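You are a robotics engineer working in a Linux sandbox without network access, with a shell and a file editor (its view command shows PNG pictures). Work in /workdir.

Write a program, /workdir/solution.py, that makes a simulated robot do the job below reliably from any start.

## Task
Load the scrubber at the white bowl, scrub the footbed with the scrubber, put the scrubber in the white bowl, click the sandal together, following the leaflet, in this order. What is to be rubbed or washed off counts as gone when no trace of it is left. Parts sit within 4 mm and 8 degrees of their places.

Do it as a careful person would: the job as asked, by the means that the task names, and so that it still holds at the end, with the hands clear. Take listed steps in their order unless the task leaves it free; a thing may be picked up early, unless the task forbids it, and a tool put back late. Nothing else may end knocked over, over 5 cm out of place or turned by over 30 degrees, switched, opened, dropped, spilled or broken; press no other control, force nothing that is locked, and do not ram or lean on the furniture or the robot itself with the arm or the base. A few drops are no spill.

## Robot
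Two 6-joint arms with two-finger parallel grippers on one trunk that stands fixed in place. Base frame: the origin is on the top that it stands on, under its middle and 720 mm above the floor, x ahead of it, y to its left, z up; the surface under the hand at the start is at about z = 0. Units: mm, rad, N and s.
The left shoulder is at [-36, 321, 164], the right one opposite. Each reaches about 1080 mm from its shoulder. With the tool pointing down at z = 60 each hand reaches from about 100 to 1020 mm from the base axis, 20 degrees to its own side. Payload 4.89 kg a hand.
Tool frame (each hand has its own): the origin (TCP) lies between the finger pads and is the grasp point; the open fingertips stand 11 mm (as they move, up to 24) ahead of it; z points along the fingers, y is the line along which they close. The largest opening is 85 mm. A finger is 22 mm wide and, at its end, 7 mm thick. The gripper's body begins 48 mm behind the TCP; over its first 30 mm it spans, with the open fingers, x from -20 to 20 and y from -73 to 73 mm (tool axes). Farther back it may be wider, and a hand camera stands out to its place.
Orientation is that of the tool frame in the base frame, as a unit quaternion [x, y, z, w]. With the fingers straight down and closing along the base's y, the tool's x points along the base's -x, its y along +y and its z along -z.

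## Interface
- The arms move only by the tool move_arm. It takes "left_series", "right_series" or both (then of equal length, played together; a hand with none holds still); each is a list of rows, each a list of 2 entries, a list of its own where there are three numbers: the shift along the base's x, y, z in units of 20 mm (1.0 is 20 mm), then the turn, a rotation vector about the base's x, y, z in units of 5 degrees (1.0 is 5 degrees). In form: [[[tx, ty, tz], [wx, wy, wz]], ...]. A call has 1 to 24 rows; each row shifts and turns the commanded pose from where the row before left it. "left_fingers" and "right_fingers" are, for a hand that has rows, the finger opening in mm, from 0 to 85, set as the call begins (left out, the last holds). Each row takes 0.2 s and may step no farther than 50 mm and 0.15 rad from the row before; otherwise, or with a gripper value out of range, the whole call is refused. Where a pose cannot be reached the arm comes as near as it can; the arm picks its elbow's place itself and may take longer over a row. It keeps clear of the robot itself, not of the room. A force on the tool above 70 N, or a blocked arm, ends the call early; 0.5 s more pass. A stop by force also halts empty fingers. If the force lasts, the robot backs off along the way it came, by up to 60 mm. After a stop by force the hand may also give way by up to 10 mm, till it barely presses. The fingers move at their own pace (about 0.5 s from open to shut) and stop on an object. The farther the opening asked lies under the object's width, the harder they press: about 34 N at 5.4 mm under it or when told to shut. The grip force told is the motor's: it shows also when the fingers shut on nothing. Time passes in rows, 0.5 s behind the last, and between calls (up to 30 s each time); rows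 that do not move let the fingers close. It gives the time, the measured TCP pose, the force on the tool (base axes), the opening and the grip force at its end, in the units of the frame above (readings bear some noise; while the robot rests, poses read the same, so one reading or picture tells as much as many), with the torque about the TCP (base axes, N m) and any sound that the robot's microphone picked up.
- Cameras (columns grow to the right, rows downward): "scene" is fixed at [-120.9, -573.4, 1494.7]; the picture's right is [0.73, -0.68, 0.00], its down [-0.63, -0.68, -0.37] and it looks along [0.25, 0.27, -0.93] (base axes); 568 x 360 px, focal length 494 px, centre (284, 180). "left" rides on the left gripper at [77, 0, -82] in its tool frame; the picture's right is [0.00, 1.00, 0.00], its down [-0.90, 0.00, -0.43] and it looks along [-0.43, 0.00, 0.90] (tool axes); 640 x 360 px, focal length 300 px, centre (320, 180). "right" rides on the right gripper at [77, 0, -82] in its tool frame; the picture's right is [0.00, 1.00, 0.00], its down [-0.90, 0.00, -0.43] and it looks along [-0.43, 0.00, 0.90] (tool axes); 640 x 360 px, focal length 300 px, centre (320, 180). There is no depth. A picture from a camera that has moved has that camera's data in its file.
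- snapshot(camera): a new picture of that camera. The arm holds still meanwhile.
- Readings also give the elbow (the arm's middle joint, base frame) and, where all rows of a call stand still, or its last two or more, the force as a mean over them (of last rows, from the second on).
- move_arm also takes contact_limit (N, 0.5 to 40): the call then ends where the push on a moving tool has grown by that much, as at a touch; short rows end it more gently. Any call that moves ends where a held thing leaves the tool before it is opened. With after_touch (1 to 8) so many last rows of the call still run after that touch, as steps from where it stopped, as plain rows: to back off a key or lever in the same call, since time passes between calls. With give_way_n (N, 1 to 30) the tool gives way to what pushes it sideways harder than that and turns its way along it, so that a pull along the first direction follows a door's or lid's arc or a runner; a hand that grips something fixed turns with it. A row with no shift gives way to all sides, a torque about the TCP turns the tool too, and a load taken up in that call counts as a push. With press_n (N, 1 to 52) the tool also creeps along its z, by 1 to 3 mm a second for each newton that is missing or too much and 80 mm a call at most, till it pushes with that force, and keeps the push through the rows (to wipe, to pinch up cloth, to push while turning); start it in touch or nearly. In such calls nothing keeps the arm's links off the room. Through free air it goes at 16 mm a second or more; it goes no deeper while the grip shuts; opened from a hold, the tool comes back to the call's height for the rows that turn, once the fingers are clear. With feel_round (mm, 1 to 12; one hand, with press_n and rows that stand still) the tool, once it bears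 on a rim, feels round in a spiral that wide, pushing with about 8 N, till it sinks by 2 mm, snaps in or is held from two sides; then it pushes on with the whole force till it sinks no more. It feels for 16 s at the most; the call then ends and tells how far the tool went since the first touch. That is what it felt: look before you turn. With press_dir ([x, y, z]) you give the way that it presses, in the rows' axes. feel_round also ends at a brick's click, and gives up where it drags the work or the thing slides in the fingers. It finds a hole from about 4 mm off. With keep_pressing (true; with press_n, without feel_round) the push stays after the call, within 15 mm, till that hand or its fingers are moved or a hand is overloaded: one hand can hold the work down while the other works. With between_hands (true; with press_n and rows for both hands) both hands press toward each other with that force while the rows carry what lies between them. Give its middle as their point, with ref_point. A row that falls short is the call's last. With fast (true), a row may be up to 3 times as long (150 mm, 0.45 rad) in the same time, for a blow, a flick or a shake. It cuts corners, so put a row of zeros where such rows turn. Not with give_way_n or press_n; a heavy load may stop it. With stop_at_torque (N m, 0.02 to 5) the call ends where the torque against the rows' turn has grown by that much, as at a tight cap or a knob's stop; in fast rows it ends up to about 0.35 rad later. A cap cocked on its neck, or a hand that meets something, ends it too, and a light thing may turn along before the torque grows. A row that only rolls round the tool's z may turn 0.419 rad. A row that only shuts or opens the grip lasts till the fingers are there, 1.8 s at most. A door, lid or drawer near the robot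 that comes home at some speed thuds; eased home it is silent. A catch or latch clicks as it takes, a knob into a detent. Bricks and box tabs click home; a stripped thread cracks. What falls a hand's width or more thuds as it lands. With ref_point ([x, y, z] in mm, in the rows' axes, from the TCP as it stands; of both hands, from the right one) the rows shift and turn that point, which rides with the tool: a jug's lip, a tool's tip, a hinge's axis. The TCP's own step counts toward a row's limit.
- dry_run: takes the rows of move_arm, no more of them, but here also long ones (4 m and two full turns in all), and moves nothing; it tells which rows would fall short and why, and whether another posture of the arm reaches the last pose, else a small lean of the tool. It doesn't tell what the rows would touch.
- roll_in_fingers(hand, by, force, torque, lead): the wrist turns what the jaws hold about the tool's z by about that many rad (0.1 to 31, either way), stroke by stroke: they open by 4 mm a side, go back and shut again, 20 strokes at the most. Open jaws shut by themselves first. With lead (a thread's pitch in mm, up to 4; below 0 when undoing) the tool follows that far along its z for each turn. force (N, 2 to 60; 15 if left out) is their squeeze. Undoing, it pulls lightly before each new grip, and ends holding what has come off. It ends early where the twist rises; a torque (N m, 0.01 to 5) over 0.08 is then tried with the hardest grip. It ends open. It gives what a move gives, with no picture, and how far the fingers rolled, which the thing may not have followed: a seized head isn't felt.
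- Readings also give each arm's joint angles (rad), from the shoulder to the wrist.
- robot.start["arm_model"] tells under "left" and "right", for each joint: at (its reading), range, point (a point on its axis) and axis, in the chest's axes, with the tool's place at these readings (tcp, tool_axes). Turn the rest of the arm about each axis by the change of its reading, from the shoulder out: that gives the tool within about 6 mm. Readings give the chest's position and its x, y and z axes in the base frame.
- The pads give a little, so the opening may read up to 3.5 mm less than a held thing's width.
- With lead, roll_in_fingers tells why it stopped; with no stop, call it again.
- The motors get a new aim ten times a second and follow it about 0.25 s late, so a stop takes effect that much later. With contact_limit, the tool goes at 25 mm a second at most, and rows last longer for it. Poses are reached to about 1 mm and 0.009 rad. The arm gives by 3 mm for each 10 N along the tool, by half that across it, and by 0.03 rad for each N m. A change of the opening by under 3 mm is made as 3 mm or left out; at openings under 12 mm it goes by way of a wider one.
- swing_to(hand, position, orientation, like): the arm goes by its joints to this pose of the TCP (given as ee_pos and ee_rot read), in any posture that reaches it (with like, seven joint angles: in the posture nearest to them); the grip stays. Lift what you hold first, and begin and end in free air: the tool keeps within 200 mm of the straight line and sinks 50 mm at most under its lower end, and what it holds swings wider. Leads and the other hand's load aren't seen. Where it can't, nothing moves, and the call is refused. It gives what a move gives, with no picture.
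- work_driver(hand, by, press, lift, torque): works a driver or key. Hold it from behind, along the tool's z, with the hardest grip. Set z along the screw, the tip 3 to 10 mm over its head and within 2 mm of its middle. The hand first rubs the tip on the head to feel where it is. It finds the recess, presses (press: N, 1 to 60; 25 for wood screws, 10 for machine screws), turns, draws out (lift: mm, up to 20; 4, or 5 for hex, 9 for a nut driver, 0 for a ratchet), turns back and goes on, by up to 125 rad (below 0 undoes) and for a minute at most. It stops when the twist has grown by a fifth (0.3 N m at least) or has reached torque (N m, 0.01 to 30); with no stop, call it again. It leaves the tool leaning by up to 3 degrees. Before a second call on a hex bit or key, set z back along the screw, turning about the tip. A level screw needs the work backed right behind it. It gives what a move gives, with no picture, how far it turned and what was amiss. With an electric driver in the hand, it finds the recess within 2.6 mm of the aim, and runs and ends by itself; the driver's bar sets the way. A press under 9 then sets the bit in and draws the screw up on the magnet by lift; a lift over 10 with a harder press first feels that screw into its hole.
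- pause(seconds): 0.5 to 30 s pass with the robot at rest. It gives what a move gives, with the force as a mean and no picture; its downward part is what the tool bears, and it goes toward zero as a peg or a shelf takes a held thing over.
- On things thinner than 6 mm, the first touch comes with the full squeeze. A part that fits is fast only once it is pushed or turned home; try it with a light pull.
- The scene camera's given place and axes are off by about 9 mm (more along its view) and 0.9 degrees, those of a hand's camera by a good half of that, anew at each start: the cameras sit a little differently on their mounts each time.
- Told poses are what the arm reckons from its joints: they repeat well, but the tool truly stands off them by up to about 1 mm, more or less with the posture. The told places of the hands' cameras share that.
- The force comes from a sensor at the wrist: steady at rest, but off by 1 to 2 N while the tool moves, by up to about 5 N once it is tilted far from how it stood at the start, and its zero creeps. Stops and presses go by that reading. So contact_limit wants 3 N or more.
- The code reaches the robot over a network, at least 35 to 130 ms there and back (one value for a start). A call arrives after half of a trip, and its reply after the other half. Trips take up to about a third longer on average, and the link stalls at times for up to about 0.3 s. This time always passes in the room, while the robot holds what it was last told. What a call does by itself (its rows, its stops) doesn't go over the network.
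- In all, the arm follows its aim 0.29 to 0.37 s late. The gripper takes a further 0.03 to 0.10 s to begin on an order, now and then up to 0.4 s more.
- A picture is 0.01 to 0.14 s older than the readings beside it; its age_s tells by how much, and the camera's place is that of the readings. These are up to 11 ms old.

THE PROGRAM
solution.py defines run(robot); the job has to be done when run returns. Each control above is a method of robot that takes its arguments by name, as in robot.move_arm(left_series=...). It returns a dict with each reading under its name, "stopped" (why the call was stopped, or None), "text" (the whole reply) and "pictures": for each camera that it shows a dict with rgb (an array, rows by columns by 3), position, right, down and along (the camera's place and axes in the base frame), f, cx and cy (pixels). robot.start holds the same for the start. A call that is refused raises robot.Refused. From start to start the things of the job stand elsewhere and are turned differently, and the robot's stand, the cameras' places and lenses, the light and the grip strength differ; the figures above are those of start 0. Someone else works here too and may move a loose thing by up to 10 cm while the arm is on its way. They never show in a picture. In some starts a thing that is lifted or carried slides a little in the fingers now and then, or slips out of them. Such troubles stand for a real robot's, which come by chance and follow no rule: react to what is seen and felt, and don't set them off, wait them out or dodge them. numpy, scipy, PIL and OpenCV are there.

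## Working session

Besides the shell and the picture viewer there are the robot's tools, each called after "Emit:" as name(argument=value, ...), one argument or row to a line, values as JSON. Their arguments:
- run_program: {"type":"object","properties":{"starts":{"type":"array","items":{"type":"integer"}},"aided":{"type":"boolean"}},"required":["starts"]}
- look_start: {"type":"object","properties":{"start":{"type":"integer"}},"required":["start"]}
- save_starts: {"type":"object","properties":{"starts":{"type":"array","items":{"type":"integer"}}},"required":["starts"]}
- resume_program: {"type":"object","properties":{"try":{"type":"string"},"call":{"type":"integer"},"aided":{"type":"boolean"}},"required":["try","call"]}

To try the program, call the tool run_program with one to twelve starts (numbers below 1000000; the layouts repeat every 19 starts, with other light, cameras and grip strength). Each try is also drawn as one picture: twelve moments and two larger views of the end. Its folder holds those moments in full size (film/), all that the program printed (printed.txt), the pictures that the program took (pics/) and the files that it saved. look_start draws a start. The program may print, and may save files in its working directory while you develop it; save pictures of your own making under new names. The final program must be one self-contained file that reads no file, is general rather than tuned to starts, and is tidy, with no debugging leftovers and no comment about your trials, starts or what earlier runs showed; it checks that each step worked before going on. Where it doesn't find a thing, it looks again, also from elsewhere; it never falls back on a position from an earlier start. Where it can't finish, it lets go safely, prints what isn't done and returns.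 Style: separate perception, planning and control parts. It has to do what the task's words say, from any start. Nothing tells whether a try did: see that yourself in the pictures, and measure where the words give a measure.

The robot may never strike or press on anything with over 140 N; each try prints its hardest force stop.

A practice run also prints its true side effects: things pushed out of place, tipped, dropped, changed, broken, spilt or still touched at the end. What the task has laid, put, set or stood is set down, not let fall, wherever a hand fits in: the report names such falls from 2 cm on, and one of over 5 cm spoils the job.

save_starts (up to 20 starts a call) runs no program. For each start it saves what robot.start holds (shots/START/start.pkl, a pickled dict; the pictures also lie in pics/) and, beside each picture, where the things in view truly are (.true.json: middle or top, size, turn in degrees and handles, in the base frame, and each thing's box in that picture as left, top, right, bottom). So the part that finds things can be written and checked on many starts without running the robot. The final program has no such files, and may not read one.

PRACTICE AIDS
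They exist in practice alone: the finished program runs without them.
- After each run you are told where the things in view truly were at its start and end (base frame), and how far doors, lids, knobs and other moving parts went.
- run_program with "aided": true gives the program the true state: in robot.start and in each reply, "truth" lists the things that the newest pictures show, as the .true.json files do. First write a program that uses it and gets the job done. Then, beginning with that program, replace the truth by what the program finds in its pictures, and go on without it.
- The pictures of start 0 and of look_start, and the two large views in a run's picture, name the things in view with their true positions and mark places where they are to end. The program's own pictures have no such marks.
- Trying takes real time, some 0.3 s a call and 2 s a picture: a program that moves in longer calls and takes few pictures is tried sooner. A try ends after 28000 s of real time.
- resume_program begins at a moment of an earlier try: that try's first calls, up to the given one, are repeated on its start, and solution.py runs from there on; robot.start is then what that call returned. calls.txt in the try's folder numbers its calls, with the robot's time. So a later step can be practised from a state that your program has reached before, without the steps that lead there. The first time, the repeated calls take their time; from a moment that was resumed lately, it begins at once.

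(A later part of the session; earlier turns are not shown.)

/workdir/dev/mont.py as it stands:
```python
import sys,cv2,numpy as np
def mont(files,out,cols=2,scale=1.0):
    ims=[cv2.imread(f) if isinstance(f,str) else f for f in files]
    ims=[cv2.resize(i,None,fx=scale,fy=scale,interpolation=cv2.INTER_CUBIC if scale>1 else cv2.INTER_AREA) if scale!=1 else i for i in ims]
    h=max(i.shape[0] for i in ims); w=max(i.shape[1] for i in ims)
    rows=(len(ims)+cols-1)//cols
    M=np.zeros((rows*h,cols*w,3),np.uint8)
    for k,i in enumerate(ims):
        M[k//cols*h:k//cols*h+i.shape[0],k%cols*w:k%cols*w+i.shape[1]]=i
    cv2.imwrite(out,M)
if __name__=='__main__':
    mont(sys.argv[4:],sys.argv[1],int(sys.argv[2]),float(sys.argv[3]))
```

View /workdir/v/a.png

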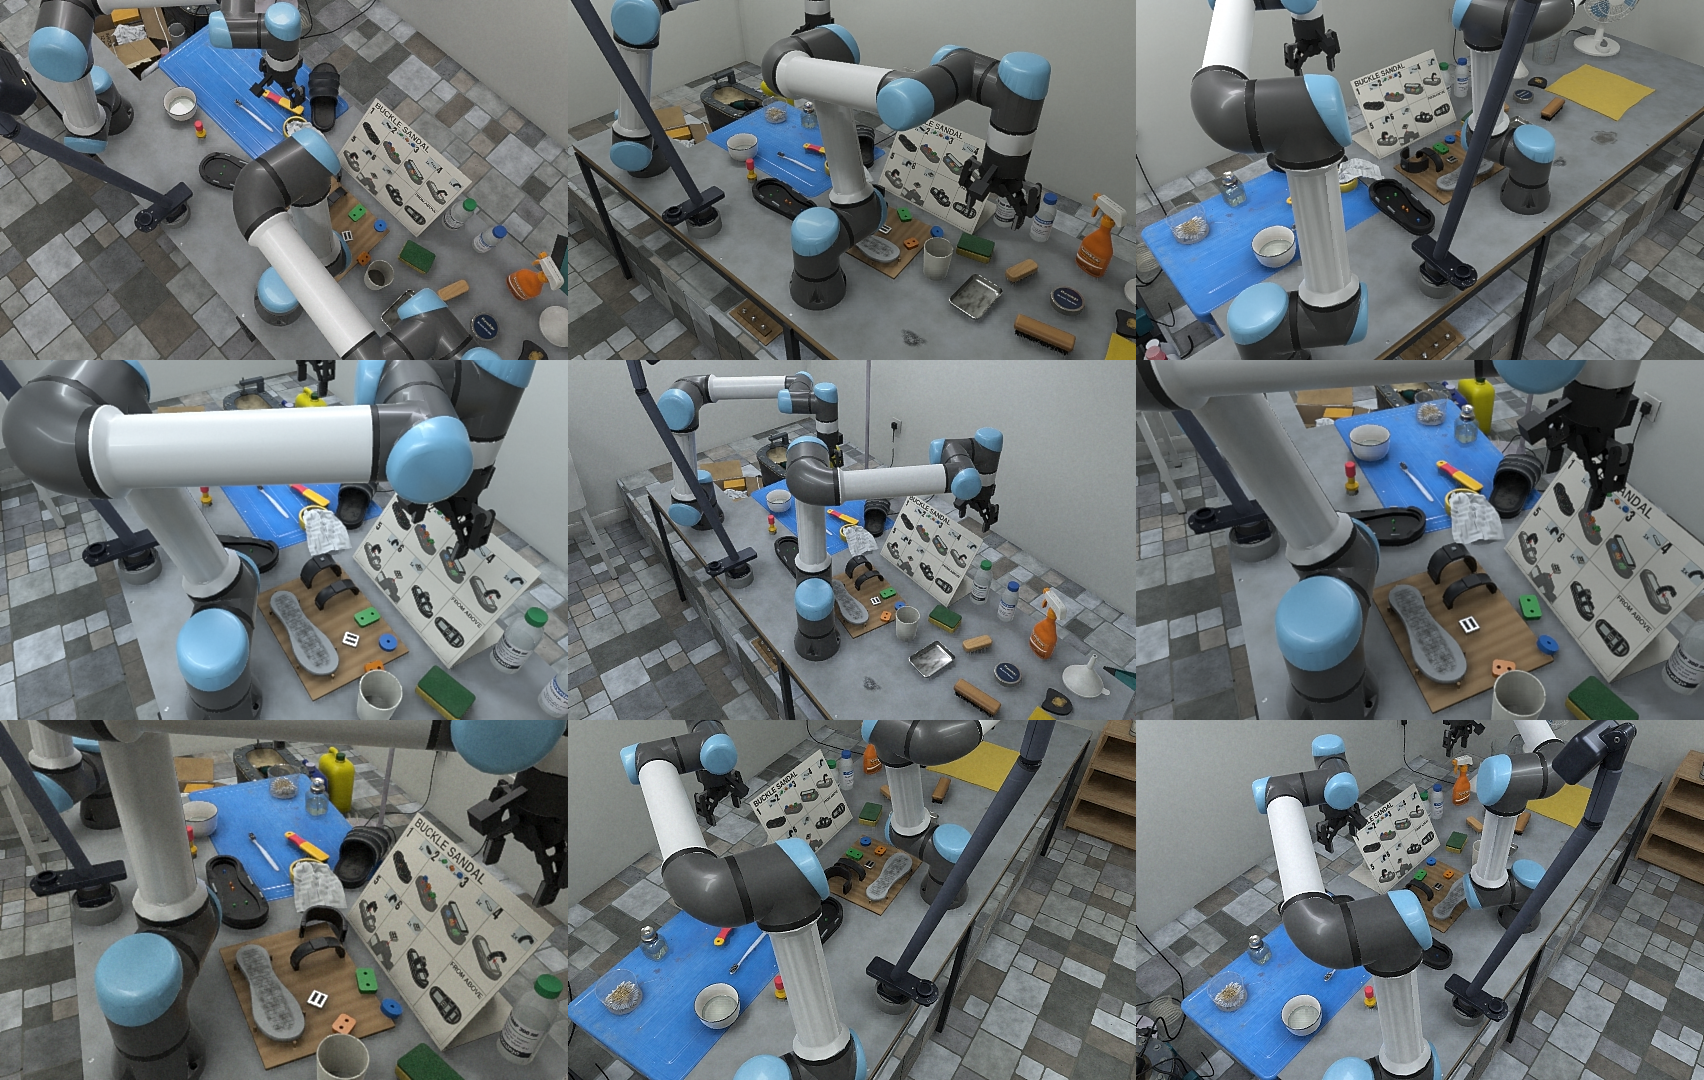

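View /workdir/v/b.png

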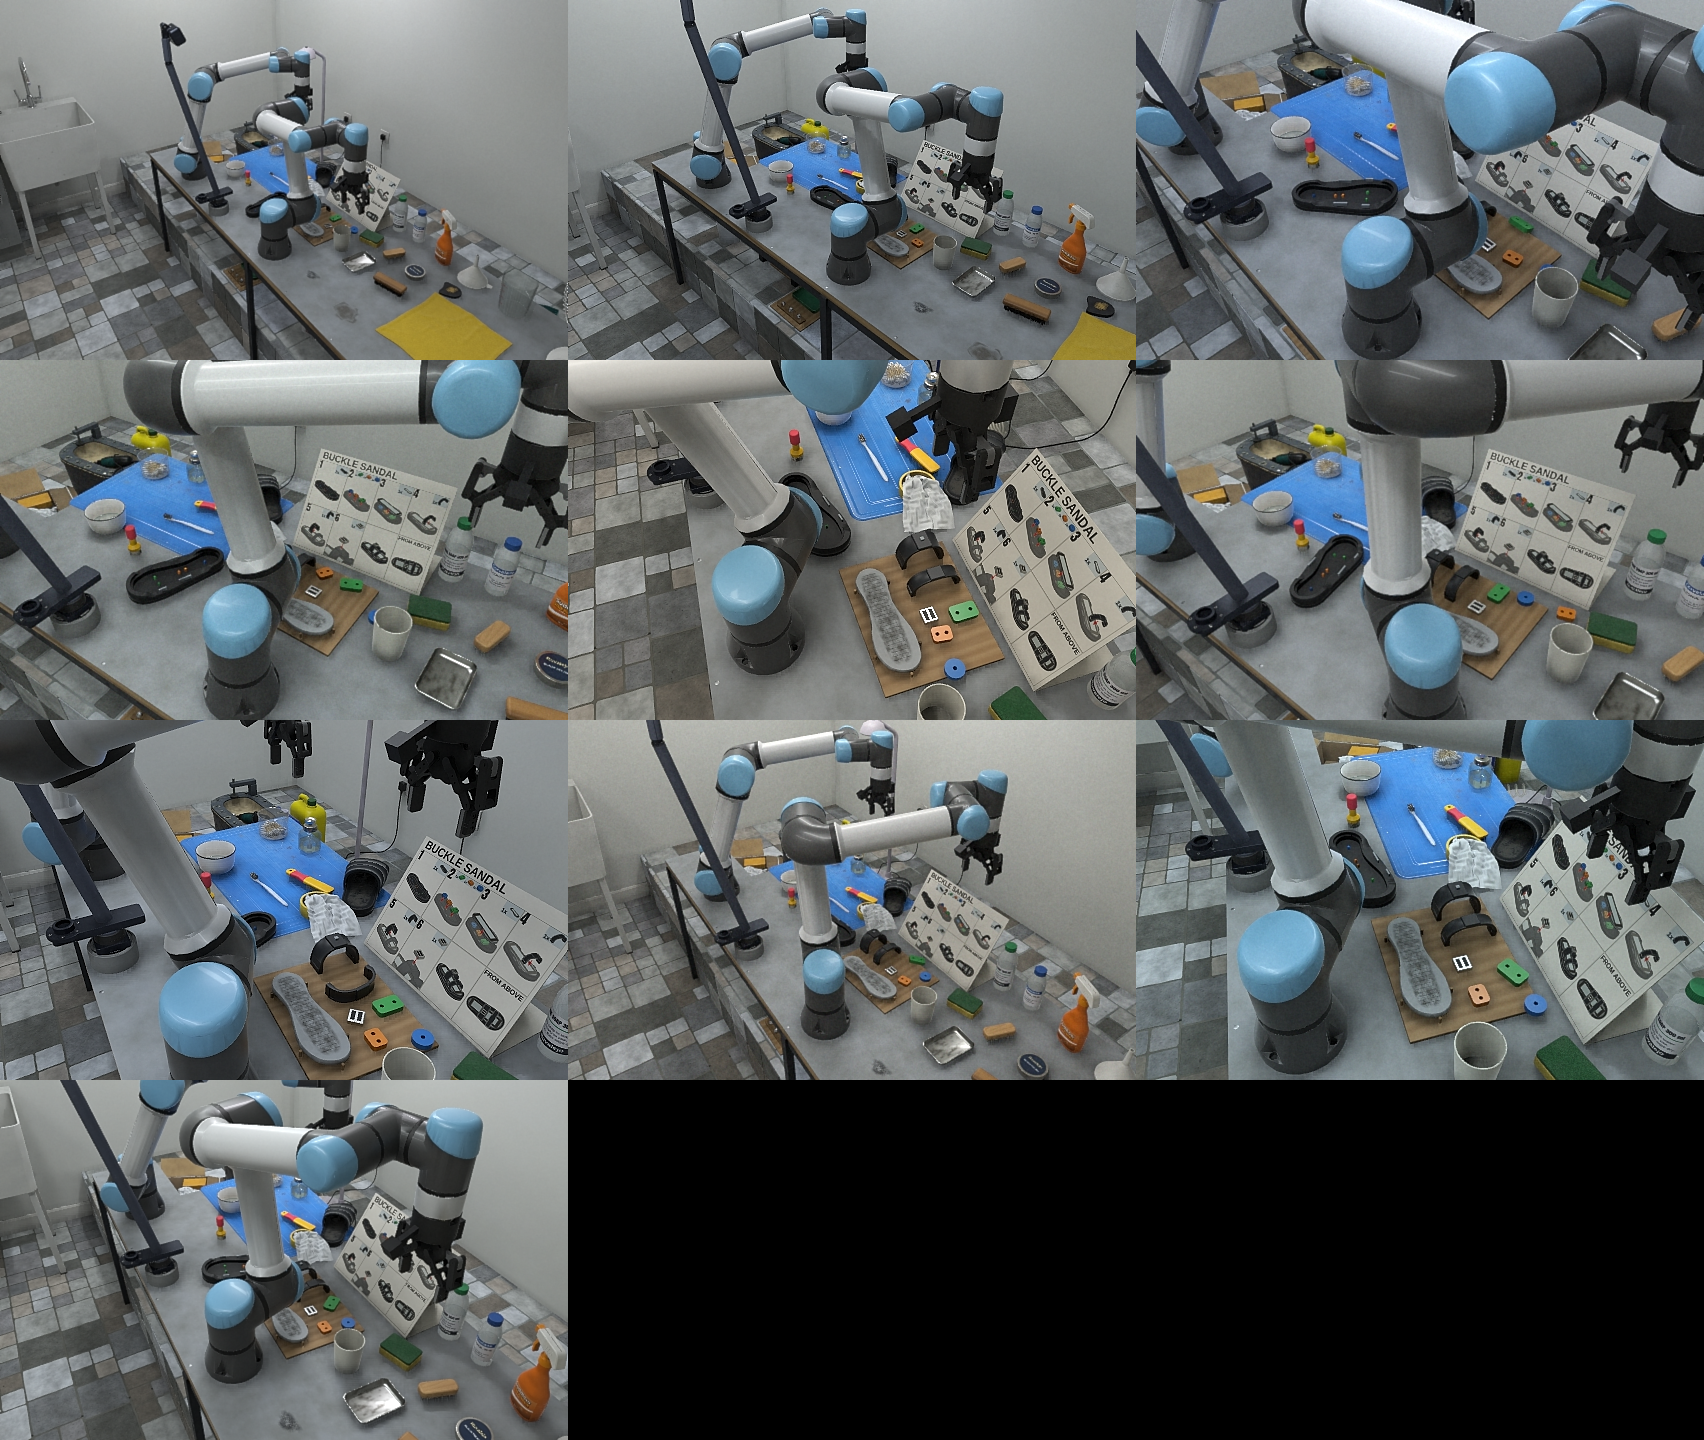

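```bash
cd /workdir; python3 - <<'E'
import json,pickle
A={}
for s in range(19):
    d=pickle.load(open(f'shots/{s}/start.pkl','rb'))
    T={}
    for c in ['scene','left','right']:
        for t in json.load(open(f'shots/{s}/pics/000_{c}.true.json'))['things']: T[t['name']]=t
    A[s]=T
    print(s,d['left_ee_pos'],d['right_ee_pos'],d['left_ee_rot'],d['right_ee_rot'])
main=['scrubber','white bowl','footbed','black sandal sole','blue heel pad','orange arch pad','green ball pad','wide strap','narrow strap','silver buckle','sandal leaflet']
for n in main:
    print(n, {tuple(A[s][n]['size']) for s in A if n in A[s]})
    print('; '.join(f"{s}:{int(t['centre'][0])},{int(t['centre'][1])},{int(t['centre'][2])} y{int(t['yaw'])} t{t['tilt']}" for s in A if n in A[s] for t in [A[s][n]]))
oth={}
for s in A:
    for n,t in A[s].items():
        if n not in main: oth.setdefault(n,set()).add((tuple(int(x) for x in t.get('centre',t.get('top'))),tuple(int(x) for x in t.get('size',[]))))
for n,v in oth.items():
    if n!='bowl': print(n,v)
E
```

```text
0 [380.6, -75.7, 382.4] [150.4, -793.6, 358.7] [0.0, 1.0, 0.0, 0.0] [0.0, 1.0, 0.0, 0.0]
1 [473.1, -38.8, 395.1] [159.2, -800.6, 414.7] [0.001, 1.0, 0.0, 0.0] [0.0, 1.0, 0.0, 0.0]
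2 [474.8, -2.9, 404.3] [294.5, -769.7, 382.9] [0.0, 1.0, 0.0, -0.001] [0.0, 1.0, 0.001, 0.0]
3 [474.6, -7.4, 396.1] [432.7, -483.7, 353.7] [0.0, 1.0, 0.0, 0.0] [0.0, 1.0, 0.0, 0.0]
4 [386.1, -46.8, 361.1] [549.4, -578.8, 361.7] [0.0, 1.0, 0.0, 0.0] [0.001, 1.0, 0.0, 0.001]
5 [471.7, -56.3, 427.4] [416.8, -449.6, 363.3] [0.001, 1.0, 0.001, 0.0] [0.0, 1.0, 0.0, 0.0]
6 [384.7, -53.7, 370.4] [529.4, -561.5, 356.4] [0.0, 1.0, 0.0, 0.0] [0.002, 1.0, 0.0, 0.001]
7 [559.3, -47.5, 340.8] [151.8, -794.0, 348.2] [0.0, 1.0, 0.0, 0.0] [0.0, 1.0, 0.0, 0.0]
8 [473.9, -27.0, 393.0] [491.1, -625.9, 404.2] [0.0, 1.0, 0.0, 0.0] [0.001, 1.0, 0.0, 0.0]
9 [473.6, -34.2, 419.9] [155.3, -796.8, 391.6] [-0.001, 1.0, 0.0, 0.0] [0.0, 1.0, 0.0, 0.0]
10 [473.8, -32.3, 428.2] [139.7, -786.2, 401.8] [0.0, 1.0, 0.0, -0.001] [0.001, 1.0, 0.0, -0.001]
11 [554.5, -86.6, 332.6] [146.7, -791.2, 366.8] [0.0, 1.0, 0.0, 0.0] [0.0, 1.0, -0.001, 0.0]
12 [474.1, -28.5, 411.1] [283.0, -762.3, 397.7] [0.0, 1.0, 0.0, 0.0] [0.0, 1.0, 0.0, 0.0]
13 [381.1, -74.6, 430.8] [367.0, -473.6, 419.6] [0.0, 1.0, 0.0, 0.0] [0.0, 1.0, 0.0, 0.0]
14 [473.1, -34.3, 391.2] [547.2, -572.6, 336.4] [0.001, 1.0, 0.001, -0.001] [0.001, 1.0, 0.0, 0.002]
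15 [384.0, -56.8, 382.1] [395.3, -456.9, 428.4] [0.0, 1.0, 0.001, -0.001] [0.002, 1.0, 0.0, 0.001]
16 [560.8, 12.7, 379.6] [526.7, -505.5, 408.2] [0.0, 1.0, 0.0, 0.0] [0.0, 1.0, 0.0, 0.0]
17 [473.5, -36.1, 414.4] [488.8, -509.8, 332.2] [0.0, 1.0, 0.0, 0.0] [0.0, 1.0, -0.001, 0.0]
18 [554.0, -88.3, 329.1] [293.2, -769.1, 435.6] [0.0, 1.0, 0.0, 0.0] [0.001, 1.0, 0.0, 0.0]
scrubber {(34.0, 34.0, 85.0)}
0:237,155,43 y-73 t0; 1:245,77,43 y-86 t0; 3:237,172,43 y-71 t0; 4:239,168,43 y-79 t0; 5:252,115,43 y-60 t0; 6:237,141,43 y-92 t0; 7:246,158,43 y-67 t0; 8:242,155,43 y-89 t0; 9:247,142,43 y-92 t0; 10:234,104,43 y-87 t0; 11:241,89,43 y-76 t0; 12:245,77,43 y-83 t0; 13:232,57,43 y-98 t0; 14:258,137,43 y-74 t0; 15:254,110,43 y-78 t0; 16:257,164,43 y-70 t0; 17:252,142,43 y-90 t0; 18:246,116,43 y-75 t0
white bowl {(110.0, 108.0, 59.0)}
0:253,276,30 y-10 t0; 1:325,222,30 y-36 t0; 2:351,257,30 y-89 t0; 4:357,308,30 y16 t0; 5:351,268,30 y108 t0; 6:286,261,30 y48 t0; 7:345,284,30 y106 t0; 8:355,314,30 y-91 t0; 9:252,289,30 y-171 t0; 10:285,231,30 y-79 t0; 11:256,211,30 y163 t0; 12:288,230,30 y-149 t0; 13:366,184,30 y-78 t0; 14:302,305,30 y47 t0; 15:342,269,30 y-129 t0; 16:327,277,30 y89 t0; 17:305,304,30 y-68 t0; 18:361,282,30 y40 t0
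footbed {(235.0, 84.0, 11.0)}
0:267,-356,22 y-90 t0; 1:255,-406,22 y-86 t0; 2:249,-358,22 y-91 t0; 3:267,-356,22 y-90 t0; 4:231,-344,22 y-98 t0; 5:245,-362,22 y-87 t0; 6:267,-356,22 y-90 t0; 7:229,-369,22 y-89 t0; 8:279,-344,22 y-89 t0; 9:267,-356,22 y-90 t0; 10:245,-398,22 y-93 t0; 11:267,-406,22 y-90 t0; 12:281,-382,22 y-93 t0; 13:291,-456,22 y-89 t0; 14:256,-329,22 y-90 t0; 15:270,-350,22 y-95 t0; 16:265,-352,22 y-86 t0; 17:276,-346,22 y-89 t0; 18:240,-341,22 y-93 t0
black sandal sole {(257.0, 116.0, 30.0)}
0:230,-41,15 y118 t0; 1:239,-96,15 y89 t0; 2:269,-110,15 y-4 t0; 3:221,-54,15 y-41 t0; 4:222,-37,15 y79 t0; 5:248,-42,15 y-18 t0; 6:295,-46,15 y-90 t0; 7:307,-61,15 y-86 t0; 8:261,-103,15 y0 t0; 9:216,-106,15 y9 t0; 10:316,-93,15 y93 t0; 11:221,-83,15 y-44 t0; 12:236,-85,15 y157 t0; 13:218,-146,15 y-79 t0; 14:230,9,15 y16 t0; 15:231,-78,15 y-164 t0; 16:304,-39,15 y-87 t0; 17:230,-41,15 y-83 t0; 18:235,-84,15 y164 t0
blue heel pad {(38.0, 36.0, 12.0)}
0:442,-468,14 y-172 t0; 1:434,-541,13 y108 t24; 2:419,-454,14 y-162 t0; 3:422,-465,14 y-90 t0; 4:369,-475,14 y-98 t0; 5:443,-468,13 y151 t22; 6:464,-467,11 y90 t18; 7:386,-475,14 y-89 t0; 8:465,-456,14 y-88 t0; 9:433,-511,11 y47 t16; 11:386,-563,10 y108 t15; 12:378,-565,6 y180 t0; 13:380,-592,14 y179 t0; 14:432,-421,14 y-124 t0; 15:423,-490,14 y-141 t0; 16:427,-451,14 y-86 t0; 17:453,-484,14 y-34 t0; 18:389,-458,14 y-93 t0
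orange arch pad {(38.0, 30.0, 12.0)}
0:329,-505,12 y-178 t27; 1:344,-513,14 y-19 t0; 2:417,-509,12 y-3 t26; 3:359,-503,13 y-6 t28; 4:300,-480,14 y32 t0; 5:343,-485,14 y-33 t0; 6:367,-473,14 y-147 t0; 7:319,-461,14 y-89 t0; 8:370,-437,14 y-89 t0; 9:355,-479,14 y170 t0; 10:328,-496,14 y-93 t0; 11:361,-489,14 y-80 t0; 12:438,-395,14 y146 t0; 13:385,-520,14 y-7 t0; 14:451,-512,6 y108 t0; 15:350,-452,14 y-95 t0; 16:356,-429,14 y-74 t0; 17:366,-439,14 y-89 t0; 18:323,-440,14 y-93 t0
green ball pad {(34.0, 54.0, 12.0)}
0:420,-390,14 y-90 t0; 1:433,-423,14 y-36 t0; 2:401,-394,14 y-91 t0; 3:420,-390,14 y-90 t0; 4:378,-400,14 y-98 t0; 5:464,-377,6 y162 t0; 6:452,-396,14 y161 t0; 7:382,-400,14 y-89 t0; 8:451,-367,14 y-172 t0; 9:420,-390,14 y-90 t0; 10:396,-440,14 y-93 t0; 11:458,-435,13 y178 t25; 12:436,-470,14 y22 t0; 13:445,-488,14 y-89 t0; 14:409,-364,14 y-90 t0; 15:420,-397,14 y-95 t0; 16:458,-371,13 y52 t14; 17:444,-408,14 y-155 t0; 18:393,-367,14 y-55 t0
wide strap {(42.0, 96.0, 68.0)}
0:447,-221,25 y37 t98; 1:415,-290,29 y-49 t90; 2:399,-256,29 y-62 t90; 3:390,-235,42 y-90 t0; 4:370,-243,42 y-98 t0; 5:362,-236,42 y-87 t0; 6:436,-229,28 y-71 t84; 7:350,-270,29 y78 t90; 8:400,-221,42 y-89 t0; 9:390,-235,42 y-90 t0; 10:415,-290,29 y59 t90; 11:400,-262,29 y86 t90; 12:409,-267,42 y-93 t0; 13:412,-333,42 y-89 t0; 14:380,-209,42 y-90 t0; 15:403,-240,42 y-95 t0; 16:379,-223,42 y-86 t0; 17:398,-223,42 y-89 t0; 18:369,-227,42 y-93 t0
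narrow strap {(28.0, 109.0, 49.0)}
0:390,-310,33 y-90 t0; 1:375,-352,33 y-86 t0; 2:372,-314,33 y-91 t0; 3:390,-310,33 y-90 t0; 4:360,-317,33 y-98 t0; 5:366,-311,33 y-87 t0; 6:390,-310,33 y-90 t0; 7:351,-321,33 y-89 t0; 8:401,-296,33 y-89 t0; 9:390,-310,33 y-90 t0; 10:370,-358,33 y-93 t0; 11:390,-360,33 y-90 t0; 12:406,-342,33 y-93 t0; 13:414,-408,33 y-89 t0; 14:380,-284,33 y-90 t0; 15:392,-330,22 y75 t90; 16:384,-298,33 y-86 t0; 17:399,-298,33 y-89 t0; 18:365,-302,33 y-93 t0
silver buckle {(32.0, 30.0, 10.0)}
0:343,-421,13 y58 t0; 1:342,-419,13 y-86 t0; 2:334,-378,13 y-91 t0; 3:355,-422,13 y-49 t0; 4:319,-403,13 y74 t0; 5:331,-377,13 y-87 t0; 6:348,-405,13 y-138 t0; 7:314,-386,13 y-89 t0; 8:365,-362,13 y-89 t0; 9:353,-420,13 y-16 t0; 10:329,-421,13 y-93 t0; 11:352,-425,13 y-90 t0; 12:365,-405,13 y-93 t0; 13:377,-474,13 y-89 t0; 14:341,-349,13 y-90 t0; 15:351,-393,13 y-134 t0; 16:351,-366,13 y-86 t0; 17:362,-364,13 y-89 t0; 18:324,-364,13 y-93 t0
sandal leaflet {(360.0, 178.0, 239.0)}
3:590,-390,120 y-90 t0; 5:590,-390,120 y-90 t0; 6:590,-390,120 y-90 t0; 13:590,-490,120 y-90 t0; 14:581,-365,120 y-90 t0; 15:590,-390,120 y-90 t0; 16:590,-390,120 y-90 t0; 17:590,-390,120 y-90 t0; 18:590,-390,120 y-90 t0
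white wipe {((475, -141, 30), ()), ((475, -191, 30), ()), ((475, -91, 30), ())}
horsehair polish brush {((300, -880, 19), (135, 44, 37))}
yellow tape roll {((480, -48, 15), (88, 87, 30)), ((480, -98, 15), (88, 87, 30))}
steel dish for used swabs {((300, -700, 9), (130, 90, 18)), ((300, -750, 9), (130, 90, 18))}
yellow hand brush {((520, 62, 12), (155, 32, 24)), ((520, 12, 12), (155, 32, 24))}
pale blue toothbrush {((415, 41, 7), (177, 12, 15))}
steel pump dish {((630, 192, 95), ()), ((630, 242, 95), ())}
black left sandal {((642, -18, 40), (270, 108, 79)), ((642, -68, 40), (270, 108, 79))}
stain remover spray trigger {((620, -841, 180), ())}
nail brush {((450, -800, 17), (95, 36, 34)), ((450, -750, 17), (95, 36, 34))}
cream brush cup {((310, -620, 48), (76, 74, 95)), ((310, -570, 48), (76, 74, 95)), ((310, -670, 48), (76, 74, 95))}
green screw cap {((620, -710, 165), (35, 35, 17)), ((620, -610, 165), (35, 35, 17))}
shoe soap bottle {((620, -610, 85), (60, 58, 170))}
sponge {((450, -610, 16), ())}
blue screw cap {((630, -720, 145), (35, 35, 17))}
alcohol refill bottle {((630, -720, 75), (54, 53, 150))}
sandal board {((359, -454, 11), (290, 240, 21)), ((313, -358, 11), (290, 240, 21))}
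```

```bash
cd /workdir; cat > dev/base.py <<'E'
import numpy as np, pickle, os, cv2
from scipy.spatial.transform import Rotation as Rot
DOWN=np.diag([-1.,1,-1])
def Rz(a): return Rot.from_euler('z',a,degrees=True).as_matrix()
def Ry(a): return Rot.from_euler('y',a,degrees=True).as_matrix()
def Rx(a): return Rot.from_euler('x',a,degrees=True).as_matrix()
CAM=np.array([77.,0,-82]); CA=np.array([-0.43,0,0.903])
class Ctl:
    def __init__(s,robot):
        s.r=robot; s.last=robot.start; s.n=0; s.truth={}
        s.upd(robot.start)
    def upd(s,d):
        s.last={**s.last,**d}
        for t in d.get('truth',[]) or []: s.truth[t['name']]=t
        return d
    def pose(s,h):
        return np.array(s.last[h+'_ee_pos'],float), Rot.from_quat(s.last[h+'_ee_rot']).as_matrix()
    def rows(s,p0,R0,p,R,step=45,ang=0.14):
        d=p-p0; w=Rot.from_matrix(R@R0.T).as_rotvec()
        n=max(1,int(np.ceil(max(np.linalg.norm(d)/step,np.linalg.norm(w)/ang))))
        return [[list(d/n/20),list(np.degrees(w/n)/5)]]*n
    def go(s,h,p,R=None,grip=None,step=45,ang=0.14,**kw):
        p0,R0=s.pose(h); p=np.array(p,float); R=R0 if R is None else R
        rows=s.rows(p0,R0,p,R,step,ang)
        while rows:
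            a={h+'_series':rows[:24]}; rows=rows[24:]
            if grip is not None: a[h+'_fingers']=grip
            d=s.upd(s.r.move_arm(**a,**kw))
            if d['stopped']: print('stopped',d['stopped']); break
        return d
    def hold(s,h,n=3,grip=None,**kw):
        a={h+'_series':[[[0,0,0],[0,0,0]]]*n}
        if grip is not None: a[h+'_fingers']=grip
        return s.upd(s.r.move_arm(**a,**kw))
    def snap(s,h,name=None):
        d=s.upd(s.r.snapshot(camera=h)); p=d['pictures'][h]
        if name:
            pickle.dump(dict(pic=p,truth=dict(s.truth),pos=d.get(h+'_ee_pos'),rot=d.get(h+'_ee_rot')),open(name+'.pkl','wb'))
            cv2.imwrite(name+'.png',p['rgb'][...,::-1])
        return p
    def camgo(s,h,target,dist,R,**kw):
        c=np.array(target,float)-dist*(R@CA)
        return s.go(h,c-R@CAM,R,**kw)
    def st(s,h,tag=''):
        L=s.last
        print(tag,'t',L['clock'],L[h+'_ee_pos'],L[h+'_ee_rot'],'F',L[h+'_contact_force'],'M',L[h+'_moment'],'w',L[h+'_grip_width'],L[h+'_gripper_force'],L.get('stopped'),L.get('sound',''))
E
cat > solution.py <<'E'
import sys,os
sys.path.insert(0,'/workdir/dev')
from base import *
def run(robot):
    print(os.getcwd()); print([a for a in dir(robot) if not a.startswith('_')])
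    c=Ctl(robot)
    d=c.go('left',[330,60,400]); print(d['text']); print(d.keys()); print(list(d['pictures']))
    c.go('right',[330,-390,400])
    R=Ry(-35)@DOWN
    c.camgo('right',[560,-390,120],260,R); c.st('right'); c.snap('right','leaf')
    for i,(y,z) in enumerate([(-300,150),(-390,150),(-480,150),(-480,75),(-390,75),(-300,75)]):
        c.camgo('right',[503+z*0.47,y,z],140,R); c.st('right'); c.snap('right',f'leaf{i}')
    c.go('right',[330,-390,300],DOWN)
E
```

```text
(no output)
```

Emit:
run_program(
  starts=[3],
  aided=true,
)

```text
start 3: the program ran to its end; ended at 16 s after 17 calls; force stops 0; side effects: none; picture: runs/002_start3/film.png
truly, at the start (base frame, mm): scrubber middle [237.0, 172.0, 43.0], turned -71.0 degrees; footbed middle [267.0, -356.0, 22.0], turned -90.0 degrees; black sandal sole middle [221.0, -54.0, 15.0], turned -41.0 degrees; blue heel pad middle [422.0, -465.0, 14.0], turned -90.0 degrees; orange arch pad middle [359.0, -503.0, 13.0], turned -6.0 degrees; green ball pad middle [420.0, -390.0, 14.0], turned -90.0 degrees; wide strap middle [390.0, -235.0, 42.0], turned -90.0 degrees; narrow strap middle [390.0, -310.0, 33.0], turned -90.0 degrees; silver buckle middle [355.0, -422.0, 13.0], turned -49.0 degrees; green screw cap middle [620.0, -610.0, 165.0], turned -90.0 degrees; sandal leaflet middle [590.0, -390.0, 120.0], turned -90.0 degrees; cream brush cup middle [310.0, -570.0, 48.0], turned -90.0 degrees; shoe soap bottle middle [620.0, -610.0, 85.0], turned -90.0 degrees; sponge middle [450.0, -610.0, 16.0]; blue screw cap middle [630.0, -720.0, 145.0], turned -90.0 degrees; white wipe middle [475.0, -91.0, 30.0], its own corners [[470.0, -13.0, 26.0], [408.0, -155.0, 2.0], [522.0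, -179.0, 0.0], [494.0, -19.0, 24.0]], 58% lying open
truly, at the end (base frame, mm): footbed middle [267.0, -356.0, 22.0], turned -90.0 degrees; black sandal sole middle [221.0, -54.0, 15.0], turned -41.0 degrees; blue heel pad middle [422.0, -465.0, 14.0], turned -90.0 degrees; orange arch pad middle [359.0, -503.0, 13.0], turned -6.0 degrees; green ball pad middle [420.0, -390.0, 14.0], turned -90.0 degrees; wide strap middle [390.0, -235.0, 42.0], turned -90.0 degrees; narrow strap middle [390.0, -310.0, 33.0], turned -90.0 degrees; silver buckle middle [355.0, -422.0, 13.0], turned -49.0 degrees; sandal board middle [335.0, -355.0, 11.0], turned -90.0 degrees; cream brush cup middle [310.0, -570.0, 48.0], turned -90.0 degrees; sandal leaflet middle [590.0, -390.0, 120.0], turned -90.0 degrees; sponge middle [450.0, -610.0, 16.0]; green screw cap middle [620.0, -610.0, 165.0], turned -90.0 degrees; pale blue toothbrush middle [415.0, 91.0, 7.0], turned 95.0 degrees; white wipe middle [475.0, -91.0, 30.0], its own corners [[470.0, -13.0, 26.0], [408.0, -155.0, 2.0], [522.0, -179.0, 0.0], [494.0, -19.0, 24.0]], 58% lying open; yellow tape roll middle [480.0, -48.0, 15.0], turned -50.0 degrees
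/workdir/runs/002_start3
['Refused', 'start']
clock: 1.6
left_ee_pos: [329.3, 61.1, 400.1]
left_ee_rot: [0.0, 1.0, -0.001, 0.001]
left_contact_force: [0.0, -0.2, 0.1]
left_moment: [0.04, -0.02, 0.0]
left_grip_width: 85.1
left_gripper_force: 0.1
left_joint angles: [0.625, -0.141, 0.0, 1.566, 1.428, 1.571, 0.623]
left_elbow: [7.0, 449.0, 585.1]
right_ee_pos: [432.7, -483.7, 353.7]
right_ee_rot: [0.0, 1.0, 0.0, 0.0]
right_contact_force: [-0.3, 0.1, 0.1]
right_moment: [-0.01, -0.04, -0.01]
right_grip_width: 85.1
right_gripper_force: 0.1
right_joint angles: [-0.532, -0.33, 0.0, 1.826, 1.496, 1.571, -0.532]
right_elbow: [-54.8, -343.9, 566.0]
left joints allow a turn about the tool's z of: [3.665, -2.443]
chest position: [0.1, 0.0, 164.0]
chest axes: [[1.0, 0.0001, 0.0], [-0.0001, 1.0, 0.0], [0.0, 0.0, 1.0]]
dict_keys(['stopped', 'text', 'clock', 'left_ee_pos', 'left_ee_rot', 'left_contact_force', 'left_moment', 'left_grip_width', 'left_gripper_force', 'left_joint angles', 'left_elbow', 'right_ee_pos', 'right_ee_rot', 'right_contact_force', 'right_moment', 'right_grip_width', 'right_gripper_force', 'right_joint angles', 'right_elbow', "left joints allow a turn about the tool's z of", 'chest position', 'chest axes', 'truth', 'pictures'])
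[]
 t 4.9 [444.8, -391.1, 225.4] [0.0, 0.955, 0.002, 0.296] F [0.0, 2.1, 0.7] M [-0.25, 0.01, -0.15] w 85.1 0.1 None 
 t 6.7 [561.2, -299.3, 195.2] [-0.001, 0.953, -0.002, 0.304] F [-0.2, 2.0, 1.3] M [-0.23, 0.03, -0.14] w 85.1 0.1 None 
 t 8.2 [561.7, -389.6, 196.4] [-0.001, 0.953, 0.002, 0.301] F [-0.1, 1.4, 0.6] M [-0.17, 0.0, -0.11] w 85.1 0.1 None 
 t 9.8 [561.7, -480.3, 196.3] [-0.001, 0.953, 0.002, 0.301] F [-0.6, 2.1, 0.9] M [-0.25, 0.0, -0.16] w 85.1 0.0 None 
 t 11.1 [526.2, -479.6, 121.9] [0.003, 0.954, -0.005, 0.301] F [0.1, 1.5, 0.6] M [-0.18, 0.02, -0.1] w 85.1 0.1 None 
 t 12.5 [526.9, -389.8, 120.4] [0.001, 0.954, 0.001, 0.298] F [-0.3, 1.1, 0.9] M [-0.13, -0.02, -0.08] w 85.1 0.0 None 
 t 13.8 [526.8, -300.4, 121.1] [0.001, 0.953, -0.001, 0.302] F [0.1, 1.3, 0.8] M [-0.16, 0.03, -0.1] w 85.1 0.1 None
```

```bash
cd /workdir/runs/002_start3; ls . pics film; python3 - <<'E'
import cv2,sys
sys.path.insert(0,'/workdir/dev')
from mont import mont
r=lambda n: cv2.rotate(cv2.imread(n+'.png'),cv2.ROTATE_180)
mont([r('leaf')],'/workdir/v/a.png',1,2)
mont([r(f'leaf{i}') for i in (0,1,2,5,4,3)],'/workdir/v/b.png',3,1)
E
```

```text
.:
calls.txt
film
film.png
leaf.pkl
leaf.png
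leaf0.pkl
leaf0.png
leaf1.pkl
leaf1.png
leaf2.pkl
leaf2.png
leaf3.pkl
leaf3.png
leaf4.pkl
leaf4.png
leaf5.pkl
leaf5.png
pics
printed.txt
solution.py

film:
00_0s.png
01_0s.png
02_5s.png
03_5s.png
04_5s.png
05_11s.png
06_11s.png
07_16s.png
08_16s.png
09_16s.png
10_16s.png
11_16s.png

pics:
000_left.json
000_left.png
000_right.json
000_right.png
000_scene.json
000_scene.png
004_right.json
004_right.png
007_right.json
007_right.png
009_right.json
009_right.png
011_right.json
011_right.png
014_right.json
014_right.png
016_right.json
016_right.png
018_right.json
018_right.png
```

View /workdir/v/a.png

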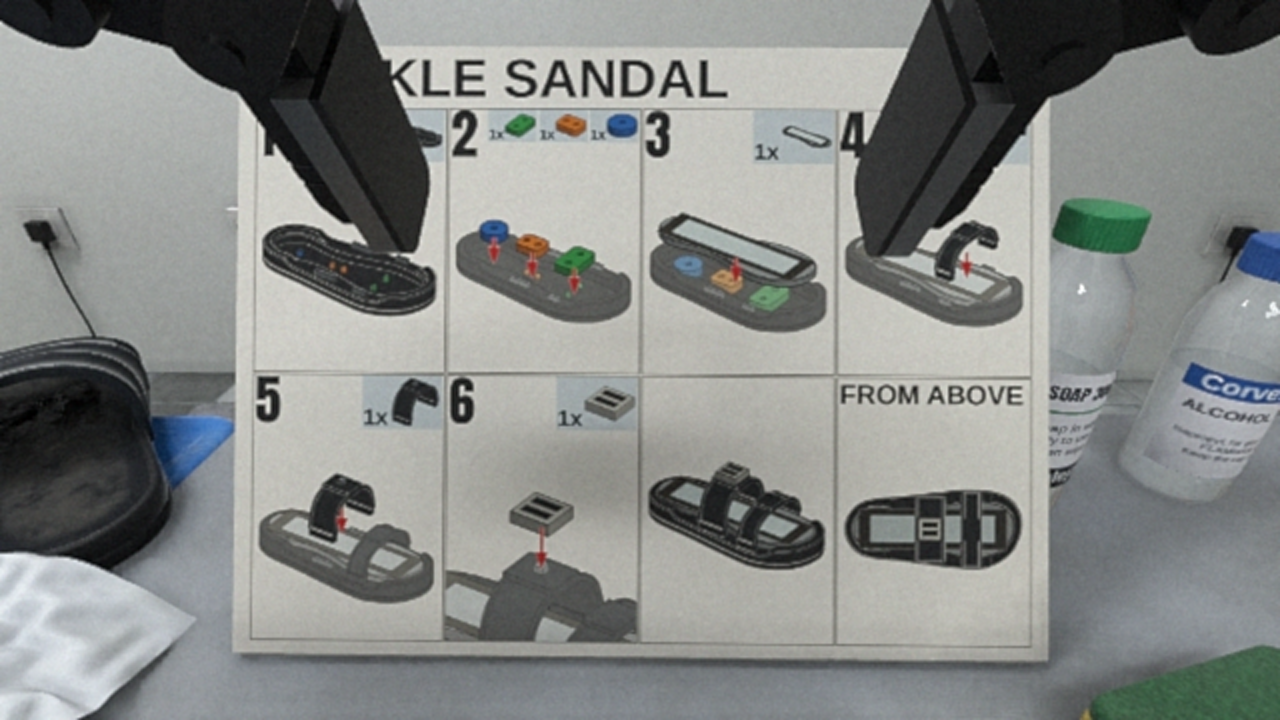

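View /workdir/v/b.png

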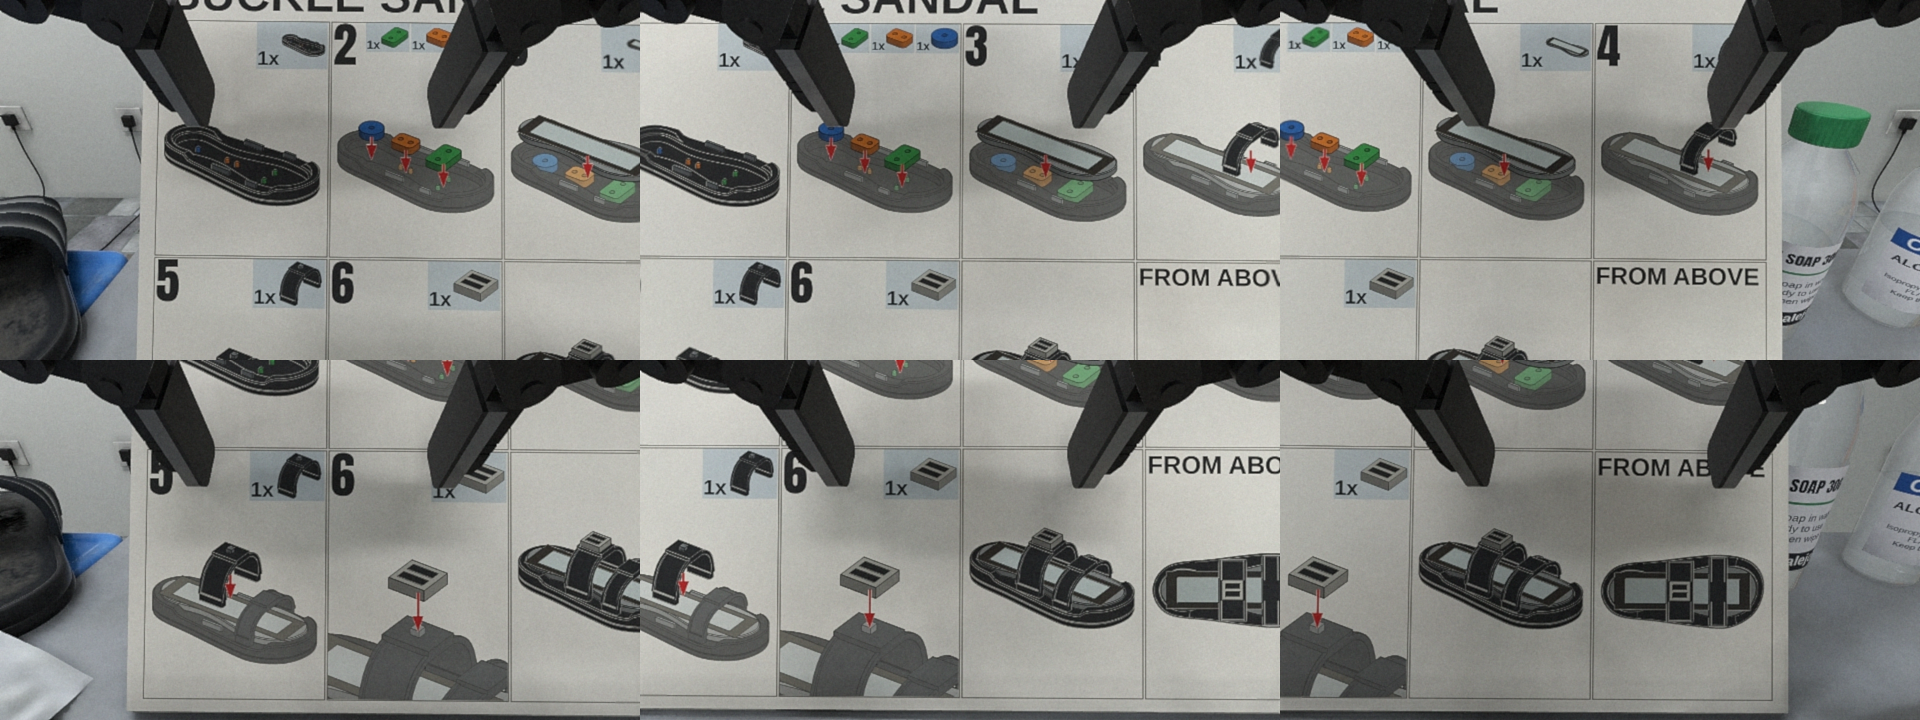

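```bash
cd /workdir; cat > solution.py <<'E'
import sys,os
sys.path.insert(0,'/workdir/dev')
from base import *
def look(c,h,name,tgt,dist,yaw,tilt):
    R=Rz(yaw)@Ry(25.46-tilt)@DOWN
    c.camgo(h,tgt,dist,R); c.st(h,name); c.snap(h,name)
def run(robot):
    c=Ctl(robot)
    c.go('right',[330,-520,400])
    c.go('left',[300,100,350])
    look(c,'left','bowl',[290,250,30],260,0,10)
    look(c,'left','scrub',[237,172,43],170,90,60)
    c.go('left',[300,100,250],DOWN)
    T=c.truth; print(T['white bowl'])
    look(c,'left','bowl2',T['white bowl']['centre'],170,0,10)
    c.go('left',[300,100,250],DOWN)
    s=np.array([221,-54,15.]); u=Rz(-41)@[1,0,0]; v=Rz(-41)@[0,1,0]
    look(c,'left','sole0',s,170,49,0)
    look(c,'left','sole1',s+u*60,125,49,0)
    look(c,'left','sole2',s-u*60,125,49,0)
    look(c,'left','sole3',s,160,49,45)
    look(c,'left','sole4',s,190,-41,45)
    c.go('left',[300,-50,250],DOWN)
    look(c,'left','foot0',[267,-356,27],170,0,15)
    look(c,'left','foot1',[267,-356,27],170,-60,50)
    c.go('left',[300,-200,250],DOWN)
    look(c,'left','strap0',[390,-235,42],150,-90,60)
    c.go('left',[300,-200,250],DOWN)
    c.go('left',[300,150,350],DOWN)
    c.go('right',[380,-400,300])
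    look(c,'right','pads',[385,-450,15],160,0,10)
    look(c,'right','buck',[355,-422,15],120,0,15)
    c.go('right',[380,-400,250],DOWN)
    look(c,'right','strap1',[390,-270,42],160,0,10)
    look(c,'right','strap2',[390,-310,30],150,90,55)
    c.go('right',[380,-400,250],DOWN)
    d=robot.dry_run(right_series=[[[-7,2,-10],[0,0,0]]]); print(d)
E
```

```text
(no output)
```

Emit:
run_program(
  starts=[3],
  aided=true,
)

```text
start 3: the program ran to its end; ended at 59 s after 42 calls; force stops 0; side effects: none; picture: runs/003_start3/film.png
truly, at the start (base frame, mm): scrubber middle [237.0, 172.0, 43.0], turned -71.0 degrees; footbed middle [267.0, -356.0, 22.0], turned -90.0 degrees; black sandal sole middle [221.0, -54.0, 15.0], turned -41.0 degrees; blue heel pad middle [422.0, -465.0, 14.0], turned -90.0 degrees; orange arch pad middle [359.0, -503.0, 13.0], turned -6.0 degrees; green ball pad middle [420.0, -390.0, 14.0], turned -90.0 degrees; wide strap middle [390.0, -235.0, 42.0], turned -90.0 degrees; narrow strap middle [390.0, -310.0, 33.0], turned -90.0 degrees; silver buckle middle [355.0, -422.0, 13.0], turned -49.0 degrees; green screw cap middle [620.0, -610.0, 165.0], turned -90.0 degrees; sandal leaflet middle [590.0, -390.0, 120.0], turned -90.0 degrees; cream brush cup middle [310.0, -570.0, 48.0], turned -90.0 degrees; shoe soap bottle middle [620.0, -610.0, 85.0], turned -90.0 degrees; sponge middle [450.0, -610.0, 16.0]; blue screw cap middle [630.0, -720.0, 145.0], turned -90.0 degrees; white wipe middle [475.0, -91.0, 30.0], its own corners [[470.0, -13.0, 26.0], [408.0, -155.0, 2.0], [522.0, -179.0, 0.0], [494.0, -19.0, 24.0]], 58% lying open
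truly, at the end (base frame, mm): white bowl middle [309.0, 303.0, 30.0], turned -98.0 degrees; footbed middle [267.0, -356.0, 22.0], turned -90.0 degrees; black sandal sole middle [174.0, -4.0, 15.0], turned -38.0 degrees; blue heel pad middle [422.0, -465.0, 14.0], turned -90.0 degrees; orange arch pad middle [359.0, -503.0, 13.0], turned -6.0 degrees; green ball pad middle [420.0, -390.0, 14.0], turned -90.0 degrees; wide strap middle [390.0, -235.0, 42.0], turned -90.0 degrees; narrow strap middle [390.0, -310.0, 33.0], turned -90.0 degrees; silver buckle middle [355.0, -422.0, 13.0], turned -49.0 degrees; sandal board middle [335.0, -355.0, 11.0], turned -90.0 degrees; sandal leaflet middle [590.0, -390.0, 120.0], turned -90.0 degrees; cream brush cup middle [310.0, -570.0, 48.0], turned -90.0 degrees; sponge middle [450.0, -610.0, 16.0]; green screw cap middle [620.0, -610.0, 165.0], turned -90.0 degrees; shoe soap bottle middle [620.0, -610.0, 85.0], turned -90.0 degrees; white wipe middle [475.0, -91.0, 30.0], its own corners [[470.0, -13.0, 26.0], [408.0, -155.0, 2.0], [522.0, -179.0, 0.0], [494.0, -19.0, 24.0]], 58% lying open
truly, parts that move: steel pump dish slides from 0 (shut) to 6 (open) mm: -0 at the start, -0 to -0 on the way, -0 at the end
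se axes)", 'right hand would fall short': "row 1 (row 1: the arm would meet the robot's body; short by 51.0 mm and 0.0 rad; no clear posture reaches the last pose from here; it does with the tool turned by [-0.192, 0.192, 0.0] rad about the base axes)", 'truth': [{'name': 'scrubber', 'centre': [237.0, 172.0, 43.0], 'size': [34.0, 34.0, 85.0], 'yaw': -71.0, 'tilt': 0, 'foot_top_z': [0.0, 85.0]}, {'name': 'white bowl', 'centre': [309.0, 303.0, 30.0], 'size': [110.0, 108.0, 59.0], 'yaw': -98.0, 'tilt': 0, 'foot_top_z': [0.0, 59.0]}, {'name': 'footbed', 'centre': [267.0, -356.0, 22.0], 'size': [235.0, 84.0, 11.0], 'yaw': -90.0, 'tilt': 0, 'foot_top_z': [16.0, 27.0]}, {'name': 'bowl', 'top': [309.0, 303.0, 5.0], 'size': [63.0, 63.0], 'yaw': -98.0}, {'name': 'black sandal sole', 'centre': [174.0, -4.0, 15.0], 'size': [257.0, 116.0, 30.0], 'yaw': -38.0, 'tilt': 0, 'foot_top_z': [0.0, 30.0]}, {'name': 'blue heel pad', 'centre': [422.0, -465.0, 14.0], 'size': [38.0, 36.0, 12.0], 'yaw': -90.0, 'tilt': 0, 'foot_top_z': [8.0, 20.0]}, {'name': 'orange arch pad', 'centre': [359.0, -503.0, 13.0], 'size': [38.0, 30.0, 12.0], 'yaw': -6.0, 'tilt': 28, 'foot_top_z': [0.0, 26.0]}, {'name': 'green ball pad', 'centre': [420.0, -390.0, 14.0], 'size': [34.0, 54.0, 12.0], 'yaw': -90.0, 'tilt': 0, 'foot_top_z': [8.0, 20.0]}, {'name': 'wide strap', 'centre': [390.0, -235.0, 42.0], 'size': [42.0, 96.0, 68.0], 'yaw': -90.0, 'tilt': 0, 'foot_top_z': [8.0, 77.0]}, {'name': 'narrow strap', 'centre': [390.0, -310.0, 33.0], 'size': [28.0, 109.0, 49.0], 'yaw': -90.0, 'tilt': 0, 'foot_top_z': [8.0, 57.0]}, {'name': 'silver buckle', 'centre': [355.0, -422.0, 13.0], 'size': [32.0, 30.0, 10.0], 'yaw': -49.0, 'tilt': 0, 'foot_top_z': [8.0, 18.0]}, {'name': 'sandal board', 'centre': [335.0, -355.0, 11.0], 'size':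 [290.0, 240.0, 21.0], 'yaw': -90.0, 'tilt': 0, 'foot_top_z': [0.0, 21.0]}, {'name': 'sandal leaflet', 'centre': [590.0, -390.0, 120.0], 'size': [360.0, 178.0, 239.0], 'yaw': -90.0, 'tilt': 0, 'foot_top_z': [0.0, 239.0]}, {'name': 'cream brush cup', 'centre': [310.0, -570.0, 48.0], 'size': [76.0, 74.0, 95.0], 'yaw': -90.0, 'tilt': 0, 'foot_top_z': [0.0, 95.0]}, {'name': 'sponge', 'centre': [450.0, -610.0, 16.0], 'corners': [[491.0, -646.0, 3.0], [467.0, -559.0, 3.0], [409.0, -574.0, 3.0], [433.0, -661.0, 29.0]], 'top_z': 32.0}, {'name': 'green screw cap', 'centre': [620.0, -610.0, 165.0], 'size': [35.0, 35.0, 17.0], 'yaw': -90.0, 'tilt': 0, 'foot_top_z': [156.0, 173.0]}], 'pictures': {}}
```

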